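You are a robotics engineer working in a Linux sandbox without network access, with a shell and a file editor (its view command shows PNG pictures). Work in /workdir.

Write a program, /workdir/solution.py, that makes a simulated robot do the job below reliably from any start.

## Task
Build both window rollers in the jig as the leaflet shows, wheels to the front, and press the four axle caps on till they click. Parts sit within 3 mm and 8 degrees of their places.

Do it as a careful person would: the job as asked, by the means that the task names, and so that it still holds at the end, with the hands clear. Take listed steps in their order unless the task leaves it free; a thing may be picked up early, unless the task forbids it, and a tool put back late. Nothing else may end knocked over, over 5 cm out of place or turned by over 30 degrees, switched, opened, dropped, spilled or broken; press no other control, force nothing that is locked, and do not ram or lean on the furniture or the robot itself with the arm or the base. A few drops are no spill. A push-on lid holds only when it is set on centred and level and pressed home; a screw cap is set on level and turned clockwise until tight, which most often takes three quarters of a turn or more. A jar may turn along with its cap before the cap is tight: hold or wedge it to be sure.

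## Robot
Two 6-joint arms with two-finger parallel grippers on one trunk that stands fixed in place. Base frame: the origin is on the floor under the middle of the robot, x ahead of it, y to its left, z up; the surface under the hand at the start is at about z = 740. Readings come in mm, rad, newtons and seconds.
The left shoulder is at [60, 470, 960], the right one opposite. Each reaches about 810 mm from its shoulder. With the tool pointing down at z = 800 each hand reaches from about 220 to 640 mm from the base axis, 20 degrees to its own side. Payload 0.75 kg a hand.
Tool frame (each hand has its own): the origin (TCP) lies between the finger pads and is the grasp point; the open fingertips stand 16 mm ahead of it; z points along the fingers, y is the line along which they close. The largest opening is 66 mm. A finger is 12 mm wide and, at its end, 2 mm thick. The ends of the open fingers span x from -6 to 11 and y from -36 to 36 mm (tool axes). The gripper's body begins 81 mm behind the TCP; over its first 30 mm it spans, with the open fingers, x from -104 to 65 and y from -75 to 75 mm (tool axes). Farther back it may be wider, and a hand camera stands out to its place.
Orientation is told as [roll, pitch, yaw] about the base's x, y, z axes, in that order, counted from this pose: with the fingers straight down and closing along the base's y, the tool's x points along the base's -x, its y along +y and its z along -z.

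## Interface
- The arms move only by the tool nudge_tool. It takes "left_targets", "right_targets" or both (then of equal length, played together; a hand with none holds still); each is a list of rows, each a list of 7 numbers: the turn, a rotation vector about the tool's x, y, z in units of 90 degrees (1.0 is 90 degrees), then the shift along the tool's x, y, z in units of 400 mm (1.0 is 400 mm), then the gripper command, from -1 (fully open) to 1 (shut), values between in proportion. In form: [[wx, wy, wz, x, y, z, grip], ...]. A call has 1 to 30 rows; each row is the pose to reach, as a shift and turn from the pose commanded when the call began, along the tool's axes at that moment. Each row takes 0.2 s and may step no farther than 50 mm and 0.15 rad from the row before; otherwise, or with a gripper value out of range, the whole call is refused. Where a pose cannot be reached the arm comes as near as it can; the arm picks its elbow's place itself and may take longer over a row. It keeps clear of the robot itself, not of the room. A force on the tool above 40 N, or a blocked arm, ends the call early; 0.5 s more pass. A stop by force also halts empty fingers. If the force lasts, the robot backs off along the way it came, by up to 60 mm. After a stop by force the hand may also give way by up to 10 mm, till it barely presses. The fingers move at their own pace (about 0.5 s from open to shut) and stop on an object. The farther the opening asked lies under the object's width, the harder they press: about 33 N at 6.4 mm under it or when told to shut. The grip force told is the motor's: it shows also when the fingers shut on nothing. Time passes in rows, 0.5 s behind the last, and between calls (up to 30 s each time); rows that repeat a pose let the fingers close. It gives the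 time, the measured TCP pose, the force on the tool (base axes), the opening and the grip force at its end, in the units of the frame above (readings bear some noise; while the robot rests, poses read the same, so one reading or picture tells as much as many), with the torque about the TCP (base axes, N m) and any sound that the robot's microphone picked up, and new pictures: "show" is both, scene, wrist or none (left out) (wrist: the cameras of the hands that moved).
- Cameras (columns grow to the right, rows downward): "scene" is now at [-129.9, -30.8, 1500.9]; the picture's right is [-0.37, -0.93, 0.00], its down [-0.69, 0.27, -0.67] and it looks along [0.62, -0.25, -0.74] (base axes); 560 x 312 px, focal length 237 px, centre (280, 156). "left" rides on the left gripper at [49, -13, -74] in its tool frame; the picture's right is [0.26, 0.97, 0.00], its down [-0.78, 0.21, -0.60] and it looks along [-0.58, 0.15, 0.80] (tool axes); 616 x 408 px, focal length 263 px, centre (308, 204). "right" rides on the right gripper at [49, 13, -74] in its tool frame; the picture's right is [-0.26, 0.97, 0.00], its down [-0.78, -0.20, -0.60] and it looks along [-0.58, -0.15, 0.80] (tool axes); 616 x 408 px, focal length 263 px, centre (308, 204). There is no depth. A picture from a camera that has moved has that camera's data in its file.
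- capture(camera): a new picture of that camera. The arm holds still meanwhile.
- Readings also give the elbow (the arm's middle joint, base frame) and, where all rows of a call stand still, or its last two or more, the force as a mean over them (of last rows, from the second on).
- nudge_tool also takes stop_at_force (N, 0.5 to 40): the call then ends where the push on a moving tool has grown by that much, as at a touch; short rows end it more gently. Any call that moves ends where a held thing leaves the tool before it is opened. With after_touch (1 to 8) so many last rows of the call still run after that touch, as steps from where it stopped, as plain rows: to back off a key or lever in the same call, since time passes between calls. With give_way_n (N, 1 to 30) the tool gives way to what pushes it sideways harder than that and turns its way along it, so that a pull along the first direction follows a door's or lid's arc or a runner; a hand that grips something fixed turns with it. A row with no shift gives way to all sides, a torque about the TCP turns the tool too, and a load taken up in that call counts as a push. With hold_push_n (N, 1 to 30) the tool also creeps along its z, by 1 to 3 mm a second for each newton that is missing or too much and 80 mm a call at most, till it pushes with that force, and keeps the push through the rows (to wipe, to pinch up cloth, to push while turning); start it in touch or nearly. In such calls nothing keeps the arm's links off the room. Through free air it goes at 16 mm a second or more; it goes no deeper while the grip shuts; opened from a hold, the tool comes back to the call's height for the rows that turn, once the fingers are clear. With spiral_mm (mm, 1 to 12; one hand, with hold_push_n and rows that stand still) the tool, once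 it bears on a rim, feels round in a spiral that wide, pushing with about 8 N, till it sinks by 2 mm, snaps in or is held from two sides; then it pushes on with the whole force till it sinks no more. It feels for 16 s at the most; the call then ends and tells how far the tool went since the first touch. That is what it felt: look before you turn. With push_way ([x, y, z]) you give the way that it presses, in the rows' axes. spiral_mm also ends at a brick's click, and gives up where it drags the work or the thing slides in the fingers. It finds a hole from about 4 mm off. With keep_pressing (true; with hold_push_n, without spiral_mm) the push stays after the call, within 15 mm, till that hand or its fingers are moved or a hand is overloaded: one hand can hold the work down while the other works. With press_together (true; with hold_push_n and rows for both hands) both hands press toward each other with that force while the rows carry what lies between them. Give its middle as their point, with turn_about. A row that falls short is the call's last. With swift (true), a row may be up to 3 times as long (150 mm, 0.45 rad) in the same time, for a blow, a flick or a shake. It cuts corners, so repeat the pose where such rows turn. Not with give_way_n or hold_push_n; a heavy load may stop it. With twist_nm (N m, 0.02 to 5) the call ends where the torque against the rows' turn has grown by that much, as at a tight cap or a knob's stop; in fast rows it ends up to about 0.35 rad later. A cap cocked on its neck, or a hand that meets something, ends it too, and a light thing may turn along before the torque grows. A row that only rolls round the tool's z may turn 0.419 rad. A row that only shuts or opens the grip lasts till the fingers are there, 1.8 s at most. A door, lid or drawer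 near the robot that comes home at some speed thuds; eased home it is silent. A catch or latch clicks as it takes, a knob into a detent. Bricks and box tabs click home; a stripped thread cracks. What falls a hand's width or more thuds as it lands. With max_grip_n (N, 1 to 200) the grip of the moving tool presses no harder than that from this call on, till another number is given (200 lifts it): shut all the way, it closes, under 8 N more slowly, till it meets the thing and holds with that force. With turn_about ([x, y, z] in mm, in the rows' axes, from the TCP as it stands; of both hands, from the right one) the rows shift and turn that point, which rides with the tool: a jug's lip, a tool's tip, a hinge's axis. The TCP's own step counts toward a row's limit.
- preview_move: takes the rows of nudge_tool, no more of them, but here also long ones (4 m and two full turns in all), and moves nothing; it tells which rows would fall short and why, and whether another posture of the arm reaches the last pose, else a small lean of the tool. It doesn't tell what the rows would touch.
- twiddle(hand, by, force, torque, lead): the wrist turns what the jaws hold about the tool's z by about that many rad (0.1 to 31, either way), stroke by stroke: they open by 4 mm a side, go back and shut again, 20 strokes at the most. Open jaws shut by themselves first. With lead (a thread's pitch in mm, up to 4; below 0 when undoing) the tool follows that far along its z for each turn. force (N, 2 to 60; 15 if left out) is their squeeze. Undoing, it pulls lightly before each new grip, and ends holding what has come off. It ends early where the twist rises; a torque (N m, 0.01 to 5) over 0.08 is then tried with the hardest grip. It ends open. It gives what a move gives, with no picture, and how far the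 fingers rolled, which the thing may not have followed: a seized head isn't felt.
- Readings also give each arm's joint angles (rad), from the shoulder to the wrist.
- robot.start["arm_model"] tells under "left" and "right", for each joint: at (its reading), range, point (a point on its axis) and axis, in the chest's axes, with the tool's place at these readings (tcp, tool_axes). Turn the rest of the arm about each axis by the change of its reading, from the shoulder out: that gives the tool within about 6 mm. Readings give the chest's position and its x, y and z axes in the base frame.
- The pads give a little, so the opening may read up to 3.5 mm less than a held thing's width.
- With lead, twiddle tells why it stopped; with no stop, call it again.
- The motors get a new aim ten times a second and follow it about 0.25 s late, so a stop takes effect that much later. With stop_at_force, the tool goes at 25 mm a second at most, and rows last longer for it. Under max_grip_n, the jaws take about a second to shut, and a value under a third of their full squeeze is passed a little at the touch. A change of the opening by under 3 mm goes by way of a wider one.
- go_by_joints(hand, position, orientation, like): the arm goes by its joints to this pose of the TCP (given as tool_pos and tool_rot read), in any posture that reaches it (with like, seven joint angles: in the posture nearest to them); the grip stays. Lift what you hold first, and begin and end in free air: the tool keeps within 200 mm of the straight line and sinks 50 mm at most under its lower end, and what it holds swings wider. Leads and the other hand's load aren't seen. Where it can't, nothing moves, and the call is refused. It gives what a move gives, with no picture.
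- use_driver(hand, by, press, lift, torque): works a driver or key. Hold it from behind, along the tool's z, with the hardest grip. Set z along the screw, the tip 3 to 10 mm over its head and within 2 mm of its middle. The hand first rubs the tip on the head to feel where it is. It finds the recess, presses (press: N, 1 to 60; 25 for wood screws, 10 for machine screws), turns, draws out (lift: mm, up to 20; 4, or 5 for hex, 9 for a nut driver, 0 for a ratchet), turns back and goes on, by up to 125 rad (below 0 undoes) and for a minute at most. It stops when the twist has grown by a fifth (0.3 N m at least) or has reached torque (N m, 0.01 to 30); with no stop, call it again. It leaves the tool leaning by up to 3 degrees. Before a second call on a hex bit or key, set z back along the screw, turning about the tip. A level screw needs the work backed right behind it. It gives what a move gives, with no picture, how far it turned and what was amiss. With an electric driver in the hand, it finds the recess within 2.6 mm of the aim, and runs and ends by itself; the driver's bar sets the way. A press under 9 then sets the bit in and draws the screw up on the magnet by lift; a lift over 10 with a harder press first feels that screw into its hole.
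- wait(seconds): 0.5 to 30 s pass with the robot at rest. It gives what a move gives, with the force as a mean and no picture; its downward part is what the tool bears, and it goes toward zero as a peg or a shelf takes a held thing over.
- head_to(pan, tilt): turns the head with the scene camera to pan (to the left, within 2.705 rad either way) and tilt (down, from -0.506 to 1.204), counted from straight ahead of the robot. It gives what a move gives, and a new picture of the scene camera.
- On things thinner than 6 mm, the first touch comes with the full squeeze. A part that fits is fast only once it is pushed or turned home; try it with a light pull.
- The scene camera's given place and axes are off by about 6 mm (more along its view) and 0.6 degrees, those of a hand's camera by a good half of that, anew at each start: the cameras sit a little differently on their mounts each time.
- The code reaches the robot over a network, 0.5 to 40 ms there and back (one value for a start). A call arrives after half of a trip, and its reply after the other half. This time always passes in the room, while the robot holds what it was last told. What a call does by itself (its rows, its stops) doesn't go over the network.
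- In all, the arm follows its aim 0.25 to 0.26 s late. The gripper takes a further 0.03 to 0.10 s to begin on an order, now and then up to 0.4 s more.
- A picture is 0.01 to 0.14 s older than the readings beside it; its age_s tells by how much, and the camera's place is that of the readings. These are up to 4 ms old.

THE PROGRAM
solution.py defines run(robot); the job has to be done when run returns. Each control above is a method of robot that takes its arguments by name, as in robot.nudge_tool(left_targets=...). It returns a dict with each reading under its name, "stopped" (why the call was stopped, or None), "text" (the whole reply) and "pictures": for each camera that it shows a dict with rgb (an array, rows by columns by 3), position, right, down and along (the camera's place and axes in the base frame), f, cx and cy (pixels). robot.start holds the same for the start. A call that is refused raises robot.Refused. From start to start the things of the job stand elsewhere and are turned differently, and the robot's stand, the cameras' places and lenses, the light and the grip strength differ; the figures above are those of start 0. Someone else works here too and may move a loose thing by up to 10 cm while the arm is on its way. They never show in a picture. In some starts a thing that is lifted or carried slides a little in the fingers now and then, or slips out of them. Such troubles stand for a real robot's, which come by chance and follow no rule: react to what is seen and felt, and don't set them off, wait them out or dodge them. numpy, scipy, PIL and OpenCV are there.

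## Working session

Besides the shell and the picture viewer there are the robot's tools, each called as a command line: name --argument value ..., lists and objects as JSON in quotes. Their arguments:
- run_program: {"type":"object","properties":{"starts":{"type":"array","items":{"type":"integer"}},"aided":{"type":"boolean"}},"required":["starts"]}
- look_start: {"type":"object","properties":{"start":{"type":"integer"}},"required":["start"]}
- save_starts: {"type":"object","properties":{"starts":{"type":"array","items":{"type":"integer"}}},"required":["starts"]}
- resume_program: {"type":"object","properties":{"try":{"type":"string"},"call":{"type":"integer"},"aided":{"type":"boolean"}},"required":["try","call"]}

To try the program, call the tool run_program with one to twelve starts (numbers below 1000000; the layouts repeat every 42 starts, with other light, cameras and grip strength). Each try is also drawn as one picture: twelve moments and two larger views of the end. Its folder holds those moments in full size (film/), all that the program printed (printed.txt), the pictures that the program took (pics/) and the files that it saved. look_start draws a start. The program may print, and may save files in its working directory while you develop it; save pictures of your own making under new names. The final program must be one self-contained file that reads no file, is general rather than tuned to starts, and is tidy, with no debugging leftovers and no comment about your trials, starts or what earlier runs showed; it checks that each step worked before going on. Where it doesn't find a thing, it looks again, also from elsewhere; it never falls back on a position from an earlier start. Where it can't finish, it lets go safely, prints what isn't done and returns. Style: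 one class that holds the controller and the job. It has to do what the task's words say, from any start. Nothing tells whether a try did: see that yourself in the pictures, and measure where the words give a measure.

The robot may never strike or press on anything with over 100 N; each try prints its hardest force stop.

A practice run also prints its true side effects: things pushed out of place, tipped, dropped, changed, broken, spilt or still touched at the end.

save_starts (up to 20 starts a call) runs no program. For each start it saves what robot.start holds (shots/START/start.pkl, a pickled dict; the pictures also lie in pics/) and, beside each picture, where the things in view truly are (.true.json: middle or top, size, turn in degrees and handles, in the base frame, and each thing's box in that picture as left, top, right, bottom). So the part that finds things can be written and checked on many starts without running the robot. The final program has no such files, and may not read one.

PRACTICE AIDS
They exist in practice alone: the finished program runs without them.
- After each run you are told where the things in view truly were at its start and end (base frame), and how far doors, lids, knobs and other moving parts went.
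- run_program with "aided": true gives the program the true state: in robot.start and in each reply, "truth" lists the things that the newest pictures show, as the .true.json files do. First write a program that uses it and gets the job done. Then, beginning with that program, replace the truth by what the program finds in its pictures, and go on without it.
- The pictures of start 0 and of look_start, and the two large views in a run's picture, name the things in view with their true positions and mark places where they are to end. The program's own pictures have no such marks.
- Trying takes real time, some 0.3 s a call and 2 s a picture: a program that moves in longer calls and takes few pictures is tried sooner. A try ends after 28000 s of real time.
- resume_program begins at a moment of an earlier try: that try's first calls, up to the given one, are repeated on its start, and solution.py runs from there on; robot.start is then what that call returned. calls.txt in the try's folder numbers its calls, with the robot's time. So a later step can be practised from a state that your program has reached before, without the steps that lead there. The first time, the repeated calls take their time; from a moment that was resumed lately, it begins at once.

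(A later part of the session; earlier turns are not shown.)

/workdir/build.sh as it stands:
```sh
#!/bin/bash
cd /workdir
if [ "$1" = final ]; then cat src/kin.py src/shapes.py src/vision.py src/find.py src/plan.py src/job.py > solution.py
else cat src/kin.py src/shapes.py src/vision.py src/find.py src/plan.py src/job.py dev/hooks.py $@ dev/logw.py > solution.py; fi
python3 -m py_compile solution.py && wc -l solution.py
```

```bash
cd /workdir; cat src/kin.py src/vision.py
```

```text
from types import SimpleNamespace

import numpy as np
import cv2
from scipy.spatial.transform import Rotation

TABLE = 740.0
HANDS = ('left', 'right')
SHOULDER = {'left': np.array([60.0, 470.0, 960.0]), 'right': np.array([60.0, -470.0, 960.0])}
SENSE = {'left': np.array([-1, 1, 1, -1, 1, -1]), 'right': np.ones(6)}
UPPER, BEND, FORE, HAND = np.hypot(59.55, 300.0), np.arctan2(59.55, 300.0), 300.0, 199.75
DOWN, UP = np.diag([-1.0, 1.0, -1.0]), np.array([0.0, 0.0, 1.0])


def about(axis, angle):
    angle = np.asarray(angle, float)
    i, j = (axis + 1) % 3, (axis + 2) % 3
    rot = np.zeros(angle.shape + (3, 3))
    rot[..., axis, axis] = 1
    rot[..., i, i] = rot[..., j, j] = np.cos(angle)
    rot[..., j, i] = np.sin(angle)
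    rot[..., i, j] = -np.sin(angle)
    return rot


def frame(rot, pos):
    rot, pos = np.asarray(rot, float), np.asarray(pos, float)
    out = np.zeros(np.broadcast_shapes(rot.shape[:-2], pos.shape[:-1]) + (4, 4))
    out[..., :3, :3], out[..., :3, 3], out[..., 3, 3] = rot, pos, 1
    return out


def turn(vector):
    return cv2.Rodrigues(np.asarray(vector, float))[0]


def turn_of(rot):
    return Rotation.from_matrix(rot).as_rotvec()


def apply(pose, points):
    return points @ np.swapaxes(pose[..., :3, :3], -1, -2) + pose[..., None, :3, 3]


def shifted(pose, twist):
    """The pose moved and turned about its own origin, along the axes it is given in."""
    return frame(turn(twist[3:]) @ pose[..., :3, :3], pose[..., :3, 3] + twist[:3])


def twist_between(pose, goal):
    return np.r_[goal[:3, 3] - pose[:3, 3], turn_of(goal[:3, :3] @ pose[:3, :3].T)]


def raised(pose, height):
    return frame(pose[..., :3, :3], pose[..., :3, 3] + np.multiply.outer(height, UP))


def flat(x, y, z, yaw=0.0):
    return frame(about(2, yaw), np.stack(np.broadcast_arrays(x, y, z), -1))


def lever(arm):
    """What a shift and turn at one point come to at another point, that far away."""
    return np.block([[np.eye(3), np.cross(arm, np.eye(3))], [np.zeros((3, 3)), np.eye(3)]])


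def yaw_of(pose):
    return np.arctan2(pose[1, 0] - pose[0, 1], pose[0, 0] + pose[1, 1])


def forward(hand, q):
    """Tool pose and, for each joint, a point on its axis and the axis."""
    q = np.moveaxis(q, -1, 0)
    yaw = about(2, q[0])
    arm = yaw @ about(1, q[1] + q[2])
    rolled = arm @ about(2, q[3])
    rot = rolled @ about(1, q[4]) @ about(2, q[5])
    elbow = SHOULDER[hand] + UPPER * (yaw @ about(1, q[1] + BEND))[..., 2]
    wrist = elbow + FORE * arm[..., 2]
    points = np.stack(np.broadcast_arrays(SHOULDER[hand], SHOULDER[hand], elbow, wrist, wrist, wrist), -2)
    axes = np.stack([yaw[..., 2], yaw[..., 1], yaw[..., 1], arm[..., 2], rolled[..., 1], rot[..., 2]], -2)
    return frame(rot, wrist + HAND * rot[..., 2]), points, axes


def jacobian(hand, q, point):
    """How each joint shifts and turns a point that rides with the tool."""
    _, points, axes = forward(hand, q)
    return np.vstack([np.cross(axes, point - points).T, axes.T])


def inverse(hand, pose):
    """Joint angles (elbow up, wrist bent forward) of one or many poses; NaN where too far."""
    wrist = pose[..., :3, 3] - HAND * pose[..., :3, 2] - SHOULDER[hand]
    cosine = ((wrist ** 2).sum(-1) - UPPER ** 2 - FORE ** 2) / (2 * UPPER * FORE)
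    fold = np.arccos(np.where(np.abs(cosine) <= 1, cosine, np.nan))
    yaw = np.arctan2(wrist[..., 1], wrist[..., 0])
    pitch = (np.arctan2(np.hypot(wrist[..., 0], wrist[..., 1]), wrist[..., 2])
             - np.arctan2(FORE * np.sin(fold), UPPER + FORE * np.cos(fold)))
    rest = np.swapaxes(about(2, yaw) @ about(1, pitch + fold), -1, -2) @ pose[..., :3, :3]
    return np.stack([yaw, pitch - BEND, fold + BEND, np.arctan2(rest[..., 1, 2], rest[..., 0, 2]),
                     np.arccos(np.clip(rest[..., 2, 2], -1, 1)),
                     np.arctan2(rest[..., 2, 1], -rest[..., 2, 0])], -1)


def leaning(azimuth, lean):
    """Tool axes with the fingers leaning toward the azimuth and the camera on their upper side."""
    return about(2, azimuth) @ about(1, -np.asarray(lean)) @ np.diag([1.0, -1.0, -1.0])


def read_pose(reply, hand):
    return frame(Rotation.from_euler('xyz', reply[hand + '_tool_rot']).as_matrix() @ DOWN, reply[hand + '_tool_pos'])


def read_joints(reply, hand):
    """The coarse joint readings, sharpened by the reading of the tool's pose."""
    q = np.delete(reply[hand + '_joint angles'], 2) * SENSE[hand]
    pose, grain = forward(hand, q)[0], np.repeat([0.08, 0.0004], 3)
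    slopes = jacobian(hand, q, pose[:3, 3]) / grain[:, None]
    gap = twist_between(pose, read_pose(reply, hand)) / grain
    return q + np.linalg.solve(slopes.T @ slopes + np.eye(6) / 0.0006 ** 2, slopes.T @ gap)


def friction_lag(hand, q):
    """How far each joint rests from its aim after it has turned forward, and after it has turned back."""
    tool, points, axes = forward(hand, q)
    shoulder, elbow, wrist = points[..., 1, :], points[..., 2, :], points[..., 3, :]
    weights = [(7.8, (shoulder + elbow) / 2), (7.4, (elbow + wrist) / 2), (8.3, 0.55 * wrist + 0.45 * tool[..., :3, 3])]
    load = [sum(weight * (np.cross(UP, middle - points[..., joint, :]) * axes[..., joint, :]).sum(-1)
                for weight, middle in weights[joint - 1:]) / 1000 for joint in (1, 2, 3)]
    load = np.stack([0 * load[0], *load, 0 * load[0], 0 * load[0]], -1)
    return ((load * [0, 0.85, 0, 9, 0, 0] + [-1.9, -0.65, 1, -2.7, -3.4, -4.2]) / 1000,
            (load * [0, 4.26, 5.04, 9, 0, 0] + [1.9, 2.77, -2.8, 2.7, 4.1, 4.2]) / 1000)


def outline(shape, eye):
    """Edge points, their directions and strand numbers, with the sides of round parts as seen from the eye."""
    points, tangents, strands = [shape.points], [shape.tangents], [shape.strands]
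    for x, y, radius, low, high in shape.tubes:
        way = eye[:2] - (x, y)
        spread = np.arccos(min(1.0, radius / max(np.hypot(*way), 1e-6)))
        z = np.linspace(low + 0.5, high - 0.5, max(2, round((high - low) / 3) * 3))
        for angle in np.arctan2(way[1], way[0]) + np.array([spread, -spread]):
            points.append(np.c_[0 * z + x + radius * np.cos(angle), 0 * z + y + radius * np.sin(angle), z])
            tangents.append(np.tile([0.0, 0.0, 1.0], (len(z), 1)))
            strands.append(np.full(len(z), strands[-1][-1] + 1))
    return np.vstack(points), np.vstack(tangents), np.concatenate(strands)


def covered(shape, eye, points, grow):
    """Which points lie behind the shape, grown by so much, when seen from the eye."""
    rays = points - eye
    rays[np.abs(rays) < 1e-9] = 1e-9
    a, b = (shape.boxes[:, :1] - grow - eye) / rays, (shape.boxes[:, 1:] + grow - eye) / rays
    enter, leave = np.minimum(a, b).max(2), np.maximum(a, b).min(2)
    hidden = ((enter < leave) & (enter < 1) & (leave > 0)).any(0)
    for x, y, radius, low, high in shape.posts:
        way = eye[:2] - (x, y)
        square, middle = (rays[:, :2] ** 2).sum(1), rays[:, :2] @ way
        root = np.sqrt(np.maximum(middle ** 2 - square * (way @ way - (radius + grow) ** 2), 0))
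        a, b = (low - grow - eye[2]) / rays[:, 2], (high + grow - eye[2]) / rays[:, 2]
        enter = np.maximum((-middle - root) / square, np.minimum(a, b))
        leave = np.minimum((-middle + root) / square, np.maximum(a, b))
        hidden |= (enter < leave) & (enter < 1) & (leave > 0)
    return hidden


def prepare(picture):
    """A picture with what the matching needs: log colours and a coarse and a fine field of edge directions."""
    log = np.log(picture['rgb'].astype(np.float32) + 20)
    view = SimpleNamespace(rgb=picture['rgb'], f=picture['f'], log=cv2.GaussianBlur(log, (0, 0), 0.5), fields=[],
                           centre=np.array([picture['cx'], picture['cy']]) - 0.5, size=np.array(log.shape[1::-1]))
    for blur, floor in ((1.4, 0.018), (0.7, 0.035)):
        smooth = cv2.GaussianBlur(log, (0, 0), blur)
        slope = (cv2.Scharr(smooth, -1, 1, 0) + 1j * cv2.Scharr(smooth, -1, 0, 1)) / 32
        view.fields.append((slope ** 2).sum(2) / ((np.abs(slope) ** 2).sum(2) + floor ** 2))
    return view


def project(view, points):
    return view.f * points[..., :2] / np.maximum(points[..., 2:], 1.0) + view.centre


def pixel_slopes(view, points, origin):
    """How the pixels of points (camera axes) move with a shift and a turn about the origin."""
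    lens = np.zeros((len(points), 2, 3))
    lens[:, 0, 0] = lens[:, 1, 1] = 1
    lens[:, :, 2] = -points[:, :2] / points[:, 2:]
    lens *= (view.f / points[:, 2])[:, None, None]
    return np.concatenate([lens, np.cross((points - origin)[:, None], lens)], 2)


def lookup(image, pixels):
    column = np.clip(pixels[..., 0] + 0.5, 0, image.shape[1] - 1).astype(int)
    return image[np.clip(pixels[..., 1] + 0.5, 0, image.shape[0] - 1).astype(int), column]


def visible_edges(view, shape, pose, others=(), gap=2.0, masked=True):
    """The edges that a shape at this pose (camera axes) would show, about gap pixels apart."""
    eye = -pose[:3, :3].T @ pose[:3, 3]
    own, tangents, strands = outline(shape, eye)
    points, tangents = apply(pose, own), tangents @ pose[:3, :3].T
    pixels = project(view, points)
    along = project(view, points + 0.1 * tangents) - pixels
    length = np.linalg.norm(along, axis=1) + 1e-9
    keep = np.diff(np.floor(np.cumsum(np.minimum(10 * length / gap, 1))), prepend=0) > 0
    keep &= (points[:, 2] > 20) & (length * points[:, 2] > 0.025 * view.f)
    keep[keep] = ~covered(shape, eye, own[keep], -0.12)
    total = keep.sum()
    if masked:
        keep &= (pixels > 3).all(1) & (pixels < view.size - 4).all(1) & ~lookup(view.mask, pixels)
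    for other, place in others:
        back = np.linalg.inv(place)
        keep[keep] = ~covered(other, back[:3, 3], apply(back, points[keep]), -0.12)
    return SimpleNamespace(points=points[keep], tangents=tangents[keep], pixels=pixels[keep], strands=strands[keep],
                           normals=along[keep, ::-1] * [-1, 1] / length[keep, None], count=keep.sum(),
                           share=keep.sum() / max(total, 1), gap=gap)


def merged(sets, origin):
    """One see-through shape made of several sets of visible edges."""
    shape = new_shape()
    shape.boxes = np.zeros((0, 2, 3))
    shape.points = np.vstack([edges.points for edges in sets]) - origin
    shape.tangents = np.vstack([edges.tangents for edges in sets])
    shape.strands = np.concatenate([edges.strands + 100 * k for k, edges in enumerate(sets)])
    return shape


def agreement(field, edges, shifts=np.zeros((1, 2))):
    """How well the picture's edges run along the model's, from 0 to 1, at each shift; long ones count less a pixel."""
    weights = np.maximum(np.bincount(edges.strands)[edges.strands] * edges.gap, 30) ** -0.5
    wanted = weights * (edges.normals[:, 0] - 1j * edges.normals[:, 1]) ** 2
    return (lookup(field, edges.pixels + shifts[:, None]) @ wanted).real / max(weights.sum(), 1e-9)


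def nearest_edges(view, edges, reach):
    """For each model point the distance along its normal to an edge in the picture, and that edge's strength."""
    steps = np.arange(-reach - 1, reach + 1.01, 0.25)
    spots = (edges.pixels[:, None] + edges.normals[:, None] * steps[:, None]).astype(np.float32)
    profile = cv2.remap(view.log, spots, None, cv2.INTER_CUBIC, borderMode=cv2.BORDER_REPLICATE)
    slope, steps = profile[:, 4:] - profile[:, :-4], steps[2:-2]
    pooled, count = slope.copy(), np.ones(len(slope))
    same = (np.diff(edges.strands) == 0) & (np.linalg.norm(np.diff(edges.pixels, axis=0), axis=1) < 8)
    pooled[1:] += slope[:-1] * same[:, None, None]
    pooled[:-1] += slope[1:] * same[:, None, None]
    count[1:] += same
    count[:-1] += same
    strength = np.linalg.norm(pooled, axis=2) / count[:, None]
    before, at, after = strength[:, :-2], strength[:, 1:-1], strength[:, 2:]
    peaks = np.where((at >= after) & (at > before), at, 0)
    best = np.arange(len(at)), (np.sqrt(peaks) * np.exp(-(steps[1:-1] / reach) ** 2)).argmax(1)
    fine = 0.125 * (before - after)[best] / np.minimum((before - 2 * at + after)[best], -1e-6)
    return steps[1:-1][best[1]] + np.clip(fine, -0.25, 0.25), peaks[best]


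def refine(view, shape, pose, spread, twist, others=(), masked=True):
    """Draws the shape onto the picture's edges; pose and spread are what was expected (camera axes)."""
    weight = np.linalg.inv(spread)
    for reach in (4, 3, 2, 1.5, 1.5):
        place = shifted(pose, twist)
        edges = visible_edges(view, shape, place, others, masked=masked)
        if edges.count < 12:
            return None
        gaps, strength = nearest_edges(view, edges, reach)
        slopes = np.einsum('ni,nij->nj', edges.normals, pixel_slopes(view, edges.points, place[:3, 3]))
        base = np.clip((strength - 0.015) / 0.1, 0, 1) * 12 / np.sqrt(len(gaps)) / 0.3 ** 2 / 4
        step = np.zeros(6)
        for scale in (0.6, 0.4, 0.3):
            trust = base / (1 + ((gaps - slopes @ step) / (scale * reach)) ** 2)
            gained = slopes.T @ (slopes * trust[:, None])
            step = np.linalg.solve(gained + weight, slopes.T @ (trust * gaps) - weight @ twist)
        twist = twist + step
    edges = visible_edges(view, shape, shifted(pose, twist), others, masked=masked)
    return SimpleNamespace(twist=twist, pose=shifted(pose, twist), spread=np.linalg.inv(gained + weight), edges=edges,
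                           score=agreement(view.fields[1], edges)[0], surprise=np.sqrt(twist @ weight @ twist))


def match(view, shape, pose, spread, others=(), masked=True, tries=2):
    """Searches for a shape wherever the spread of its pose lets it be, and returns the best fit."""
    edges = visible_edges(view, shape, pose, others, 4.0, masked)
    if edges.count < 8 or edges.share < 0.2:
        return None
    slopes = pixel_slopes(view, edges.points, pose[:3, 3])
    mean = slopes.mean(0)
    cloud = mean @ spread @ mean.T + 0.5 * np.eye(2)
    reach = min(3.2 * np.sqrt(np.linalg.eigvalsh(cloud)[1]), 130)
    shifts = np.mgrid[-reach:reach:2, -reach:reach:2].reshape(2, -1).T
    odds = np.einsum('ni,ij,nj->n', shifts, np.linalg.inv(cloud), shifts)
    shifts, odds = shifts[odds < 11], odds[odds < 11]
    steer = spread @ mean.T @ np.linalg.inv(cloud)
    root = np.linalg.cholesky(spread - steer @ mean @ spread + 1e-12 * np.eye(6))
    bends = np.einsum('ni,nij->nj', edges.normals, slopes - mean) @ root / np.sqrt(len(slopes))
    _, sizes, modes = np.linalg.svd(bends, full_matrices=False)
    counts = [min(int(2.5 * size / 1.5), most) for size, most in zip(sizes, (6, 2))]
    found = []
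    for a in range(-counts[0], counts[0] + 1):
        for b in range(-counts[1], counts[1] + 1):
            amount = np.array([a, b]) * 2.5 / (np.array(counts) + 0.5)
            twist = root @ (amount @ modes[:2])
            trial = visible_edges(view, shape, shifted(pose, twist), others, max(4.0, len(slopes) / 30), masked)
            scores = agreement(view.fields[0], trial, shifts) - 0.004 * (odds + amount @ amount)
            found.append((scores.max(), twist + steer @ shifts[scores.argmax()]))
    found.sort(key=lambda item: -item[0])
    fits = [refine(view, shape, pose, spread, twist, others, masked) for _, twist in found[:tries]]
    return max(filter(None, fits), key=lambda fit: fit.score, default=None)


def bias(shape, pose):
    """The spread by which blur and light falsify a fit, however many edges it has: most along the line of sight."""
    spread = np.diag(np.repeat([0.12, 0.001 + 0.2 / shape.radius], 3) ** 2)
    spread[:3, :3] += np.outer(pose[:3, 3], pose[:3, 3]) * (0.001 + 0.1 / shape.radius) ** 2
    return spread


def finger_corners(width):
    """Corners of two convex pieces of each finger, in tool axes."""
    tip = [(-1.4, 0, 16.2), (8.5, 0, 16.2), (-1.4, 2, 16.2), (8.5, 2, 16.2)]
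    waist = [(-16.3, 3.4, -26), (17.3, 3.4, -26), (-16.3, 20, -26), (17.3, 20, -26)]
    root = [(-27, 2.5, -56), (27, 2.5, -56), (-27, 26, -56), (27, 26, -56)]
    pieces = np.array([tip + waist, waist + root]) + [0, width / 2, 0]
    return np.concatenate([pieces, pieces * [1, -1, 1]])


def finger_mask(view, mount, width):
    mask = np.zeros(view.rgb.shape[:2], np.uint8)
    for piece in finger_corners(width):
        pixels = project(view, apply(np.linalg.inv(mount), piece))
        cv2.fillConvexPoly(mask, cv2.convexHull(np.clip(pixels, -4000, 4000).round().astype(np.int32)), 1)
    return cv2.dilate(mask, np.ones((5, 5))) > 0
```

```bash
cd /workdir; cat dev/hooks.py dev/logw.py dev/long.py dev/survey.py dev/only.py dev/replay.py dev/vw.py dev/plantest.py
```

```text
import sys as _sys, time as _time
_T = open('trace.txt', 'w'); _D = [0]; _N = [0]; _LOG = [None]
np.set_printoptions(suppress=True, precision=2, linewidth=200)


def _say(*a):
    print('%4d' % _N[0], ' ' * _D[0] + ' '.join(map(str, a)), file=_T, flush=True)


def _wrap(name, before=None, after=None):
    f = getattr(RollerBuilder, name, None)
    if f is None: return
    def g(s, *a, **k):
        if before: before(s, *a, **k)
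        _D[0] += 1
        try: r = f(s, *a, **k)
        except Mishap as e:
            if not hasattr(e, 'said'): _say('MISHAP', name, e); e.said = 1
            raise
        finally: _D[0] -= 1
        if after: after(s, r, *a, **k)
        return r
    setattr(RollerBuilder, name, g)


def _p(pose): return np.r_[pose[:3, 3], np.degrees(yaw_of(pose))].round(1)
def _call(s, r, name, **k):
    _N[0] += 1
    for l in s.reading['text'].split('\n'):
        if not l.startswith(('left', 'right', 'clock', 'chest', 'head', 'stops so')) and l.strip() and 'picture' not in l[:30]: _say('TEXT', l[:160])
def _sight(s, fit, arm, view, thing, start=None):
    if fit: view.__dict__.setdefault('fits', []).append((thing.kind, bool(thing.holder), fit.good, fit.score, fit.edges.share, fit.surprise, fit.pose, fit.twist, fit.edges.pixels.astype(np.float32)))
def _look(s, r, arm, view=None):
    fits = r.__dict__.pop('fits', [])
    _say('look', arm.name[0], *['%s%s%s%.2f/%.1f/%.0f' % (k[:2], '*' * h, '=' if g else '!', sc, sh, su) for k, h, g, sc, sh, su, *_ in fits if h or not g or k in ('jig', 'housing', 'fingers')], 'n', len(s.things))
    if arm.load: _say(' held', arm.load.pose[:3, 3], 'tilt', np.degrees(turn_of((s.tool(arm) @ arm.load.pose)[:3, :3] @ about(2, -yaw_of(s.tool(arm) @ arm.load.pose)))[:2]), 'w', s.reading[arm.name + '_grip_width'])
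    s.robot._put('look', {}, dict(n=_N[0], hand=arm.name, fits=fits, back=r.back, mount=s.mount(arm), error=arm.error, tool=s.tool(arm), width=s.reading[arm.name + '_grip_width'],
                                  things=[(t.kind, t.holder and t.holder.name, t.pose, bool(t.seat)) for t in s.things]))
def _plan(s, p, kind, *a):
    gi = [g is p.grip for g in KINDS[kind].grips].index(True)
    _say('PLAN', kind, p.arm.name, 'grip %d.%d' % divmod(gi, 7), 'cost %.1f' % p.cost, _p(p.part.pose), '->', _p(p.goal), 'seat' if p.seat else 'HOP', 'clock', s.reading['clock'], 'cpu %.0f' % _time.process_time())
def _slide0(s, arm, *a, **k): s._q0 = s.joints(arm); s._a0 = arm.aim
def _slide(s, r, arm, point, goal, wrist=None, *a, **k):
    q = s.joints(arm)
    _say('slide', 'err', (apply(s.tool(arm), point[None])[0] - goal), 'z %.1f' % (goal[2] - TABLE), 'dq', (1000 * (q - s._q0)).round().astype(int), 'da', (1000 * (arm.aim - s._a0)).round().astype(int), 'lag', (1000 * (q - arm.aim)).round().astype(int))
_wrap('locate', lambda s, arm, *a: setattr(s, '_v0', s.spread[arm.slot.start, arm.slot.start]), lambda s, r, arm, *a: (r is None or s.spread[arm.slot.start, arm.slot.start] > s._v0) and _say('LOCATE', 'lost' if r is None else 'doubt'))
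_wrap('call', None, _call); _wrap('sight', None, _sight); _wrap('look', None, _look); _wrap('plan', None, _plan); _wrap('slide', _slide0, _slide)
_wrap('survey', None, lambda s, r: [_say('thing', t.kind, _p(t.pose)) for t in s.things] + [_say(a.name, np.degrees(a.error[:6]), a.error[6:9], a.error[15:18]) for a in s.arms])
_wrap('set_opening', None, lambda s, r, arm, o: _say('open', o, r))
_wrap('lower', None, lambda s, r, plan, h, *a, **k: _say('lower to %.1f got %.1f' % (h, r), s.reading[plan.arm.name + '_contact_force']))
_wrap('fly', None, lambda s, r, arm, goal, *a, **k: _say('fly', arm.name, goal, 'err', (1000 * (s.joints(arm) - goal)).round().astype(int)))
_wrap('press', lambda s, *a, **k: _say('press'), lambda s, r, *a, **k: _say('pressed', r))
_wrap('glide', None, lambda s, r, arm, aims, *a, **k: len(aims) == 1 and _say('glide', s.tool(arm)[:3, 3], s.reading[arm.name + '_contact_force'], (1000 * (s.joints(arm) - arm.aim)).round().astype(int)))
_wrap('check_seat', lambda s, part, *a, **k: _say('SEAT', part.kind, twist_between(s.seated_pose(part, part.seat), part.pose) * [1, 1, 1, 57, 57, 57], '%.2f' % part.score))
for _n in ('pick', 'place', 'align', 'search', 'free_hand', 'release', 'confirm', 'inspect', 'tamp'): _wrap(_n, lambda s, *a, _n=_n, **k: _say(_n))


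import pickle as _pickle, time as _time


class _Logged:
    def __init__(s, robot):
        s._r = robot; s.start = robot.start; s.Refused = robot.Refused
        s._f = open('log.pkl', 'wb'); s._t = _time.time(); s._put('start', {}, robot.start)
    def _put(s, name, k, o):
        o = dict(o)
        if o.get('pictures'):
            o['pictures'] = {c: {**p, 'rgb': cv2.imencode('.png', p['rgb'])[1]} for c, p in o['pictures'].items()}
        o['real'] = _time.time() - s._t; o['cpu'] = _time.process_time()
        _pickle.dump((name, k, o), s._f); s._f.flush()
    def __getattr__(s, name):
        def call(**k):
            o = getattr(s._r, name)(**k); s._put(name, k, o); return o
        return call


_run = run


def run(robot):
    import signal, faulthandler
    limit = globals().get('_LIMIT', 1500)
    def late(*a): raise SystemError('watchdog')
    try:
        signal.signal(signal.SIGALRM, late); signal.alarm(limit)
    except ValueError: pass
    faulthandler.dump_traceback_later(limit + 30, exit=True, file=open('hang.txt', 'w'))
    _run(_Logged(robot))
    signal.alarm(0); faulthandler.cancel_dump_traceback_later()

_LIMIT = 3000


_LIMIT = 500
RollerBuilder.build = lambda self: self.survey()


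_LIMIT = 600
def _build(self):
    self.survey(); self.fill('housing')
RollerBuilder.build = _build
"""replay.py RUN...: the survey's estimation on logged pictures"""
import sys,os,time; sys.path.insert(0,'dev')
from lg import *
from types import SimpleNamespace
G={}; os.makedirs('tmp',exist_ok=True)
src=''.join(open(f'src/{f}.py').read() for f in('kin','shapes','vision','find','plan','job'))+open('dev/hooks.py').read().replace("'trace.txt'","'tmp/trace%d.txt'"%os.getpid())
exec(compile(src,'sol','exec'),G); globals().update({k:v for k,v in G.items() if not k.startswith('__')})
KIND={'roller housing':'housing','gold cover plate':'plate','red spacer':'spacer','nylon wheel':'wheel','black axle cap':'cap'}
ALL=pickle.load(open('dev/all.pkl','rb'))
def report(s,things):
    jig=flat(*ALL[s%42][0],740.); fix=jig@np.linalg.inv(things[0][1]); out=[]
    truth=[(KIND[t['name']],flat(*t['centre'][:2],740.,np.radians(t['yaw']))) for t in ALL[s%42][1] if t['name'] in KIND]
    P=[];Q=[];bad=[]
    for k,p in things[1:]:
        p=fix@p; d=[np.linalg.norm(t[:2,3]-p[:2,3])+1e3*(k_!=k) for k_,t in truth]; j=int(np.argmin(d))
        dy=np.degrees(yaw_of(np.linalg.inv(truth[j][1])@p)); per=360/KINDS[k].turns; dy=(dy+per/2)%per-per/2
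        if d[j]>15 or (KINDS[k].turns<3 and abs(dy)>6): bad.append('%s d%.0f y%.0f'%(k,d[j],dy))
        else: out.append(d[j])
    return 'n %d err mean %.1f max %.1f'%(len(things)-1,np.mean(out),np.max(out))+' jig '+str((things[0][1]-jig)[:2,3].round(1))+' %.1f '%np.degrees(yaw_of(things[0][1]))+' '.join(bad)
if __name__=='__main__':
  for run in [a for a in sys.argv[1:] if a[0]!='-']:
    L=load(run); s=int(run.split('start')[1])
    if '-l' in sys.argv:
        o=[o for n,k,o in L if n=='look'][-1]; print(run,report(s,[(t[0],t[2]) for t in o['things']])); continue
    pics=[{**o,'pictures':{h:dec(p) for h,p in o['pictures'].items()}} for n,k,o in L[1:] if o.get('pictures')]
    f=open(f'tmp/log.pkl','wb'); os.makedirs('runs/rp_'+run,exist_ok=True); f=open(f'runs/rp_{run}/log.pkl','wb')
    rb=SimpleNamespace(start=L[0][2],_put=lambda n,k,o: pickle.dump((n,k,o),f)); b=RollerBuilder(rb); t0=time.process_time()
    b.sync=b.drive=lambda *a,**k:None
    def look_at(arm,point,d):
        if not pics or arm.name not in pics[0]['pictures']: return None
        b.reading=pics.pop(0); G['_N'][0]+=1; rb._put('pic',{},b.reading); return b.picture(arm)
    b.look_at=look_at; G['_say'](run); G['_N'][0]=0
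    try: b.survey(); print(run,report(s,[(t.kind,t.pose) for t in b.things]),'cpu %.0f'%(time.process_time()-t0))
    except Mishap as e: print(run,e)
    f.close()
  os.replace('tmp/trace%d.txt'%os.getpid(),'tmp/trace.txt')
"""vw.py run n n n ... [-f full] [-r raw]: logged looks with their fits"""
import sys; sys.path.insert(0,'dev')
from lg import *
args=[a for a in sys.argv[2:] if not a.startswith('-')]; opt=[a for a in sys.argv if a.startswith('-')]
L=load(sys.argv[1]); ims=[]; pic=None; done=set()
box=(0,0,616,408,1) if '-f' in opt else (208,90,408,240,3) if '-z' in opt else (158,60,458,270,2)
for o in opt:
    if o.startswith('-b'): box=tuple(map(int,o[2:].split(',')))
for i,(name,k,o) in enumerate(L):
    if o.get('pictures'): pic=o['pictures']
    if name=='look' and str(o['n']) in args and not (i+1<len(L) and L[i+1][0]=='look'):
        x0,y0,x1,y1,z=box
        im=crop(dec(pic[o['hand']])['rgb'],x0,y0,x1,y1,z,.75).copy()
        if '-r' not in opt:
          for kind,held,good,score,share,sur,pose,tw,px in o['fits']:
            u=((px-[x0,y0]+.5)*z-.5).round().astype(int); ok=(u>=0).all(1)&(u<im.shape[1::-1]).all(1)
            if kind=='fingers': continue
            im[u[ok,1],u[ok,0]]=(255,0,0) if not good else (0,255,255) if held else (0,255,0)
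        cv2.putText(im,str(o['n']),(4,14),0,.5,(255,255,0)); ims.append(im)
c=2 if len(ims)<5 or '-f' in opt else 3
while len(ims)%c: ims.append(0*ims[0])
cv2.imwrite('view/v.png',np.vstack([np.hstack(ims[i:i+c]) for i in range(0,len(ims),c)])[...,::-1])
from ana import *
import sys,time
for f in ('plan','job'): exec(open(f'src/{f}.py').read())
A=pickle.load(open('dev/all.pkl','rb'))
for s in map(int,sys.argv[1:]):
    (jx,jy),T=A[s]; b=RollerBuilder(SimpleNamespace(start={})); t0=time.time(); out=[]
    b.jig=b.new_thing('jig',SHAPES['jig'],flat(jx,jy,740.),np.ones(6)); b.things=[b.jig]
    for t in T:
        if t['name'] in KIND: k=KIND[t['name']]; b.things.append(b.new_thing(k,SHAPES[k],flat(*t['centre'][:2],740.,np.radians(t['yaw'])),np.ones(6)))
    for kind,F in KINDS.items():
        seats=[SimpleNamespace(on=t,pose=p) for t in b.things if t.kind==F.on for p in F.seats]
        for it in range(10):
            parts=[t for t in b.things if t.kind==kind and not t.seat]
            if not seats or not parts: break
            try: p=b.plan(kind,parts,seats)
            except Mishap as e: out.append('FAIL '+kind+str([(t.pose[:2,3]-(jx,jy)) for t in parts])); break
            gi=[g is p.grip for g in F.grips].index(True)
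            out.append(f"{kind[:2]}{p.arm.name[0].upper()}{gi//7}.{gi%7}{'' if p.seat else '~'}:{p.cost:.1f}")
            p.part.pose=p.seat.on.pose@p.seat.pose if p.seat else p.goal; p.part.seat=p.seat
            seats=[x for x in seats if x is not p.seat]
            for a in b.arms: a.parked=a is not p.arm
    print(s,(jx,jy),len(b.things),f'{time.time()-t0:.0f}s',*out,flush=True)
```

```bash
cd /workdir; ./build.sh dev/survey.py; ls runs | tail -5; df -h . | tail -1
```

```text
1345 solution.py
014_start11
014_start15
014_start5
rp_014_start11
rp_014_start15
/dev/vda        252G  2.3G   79G   3% /
```

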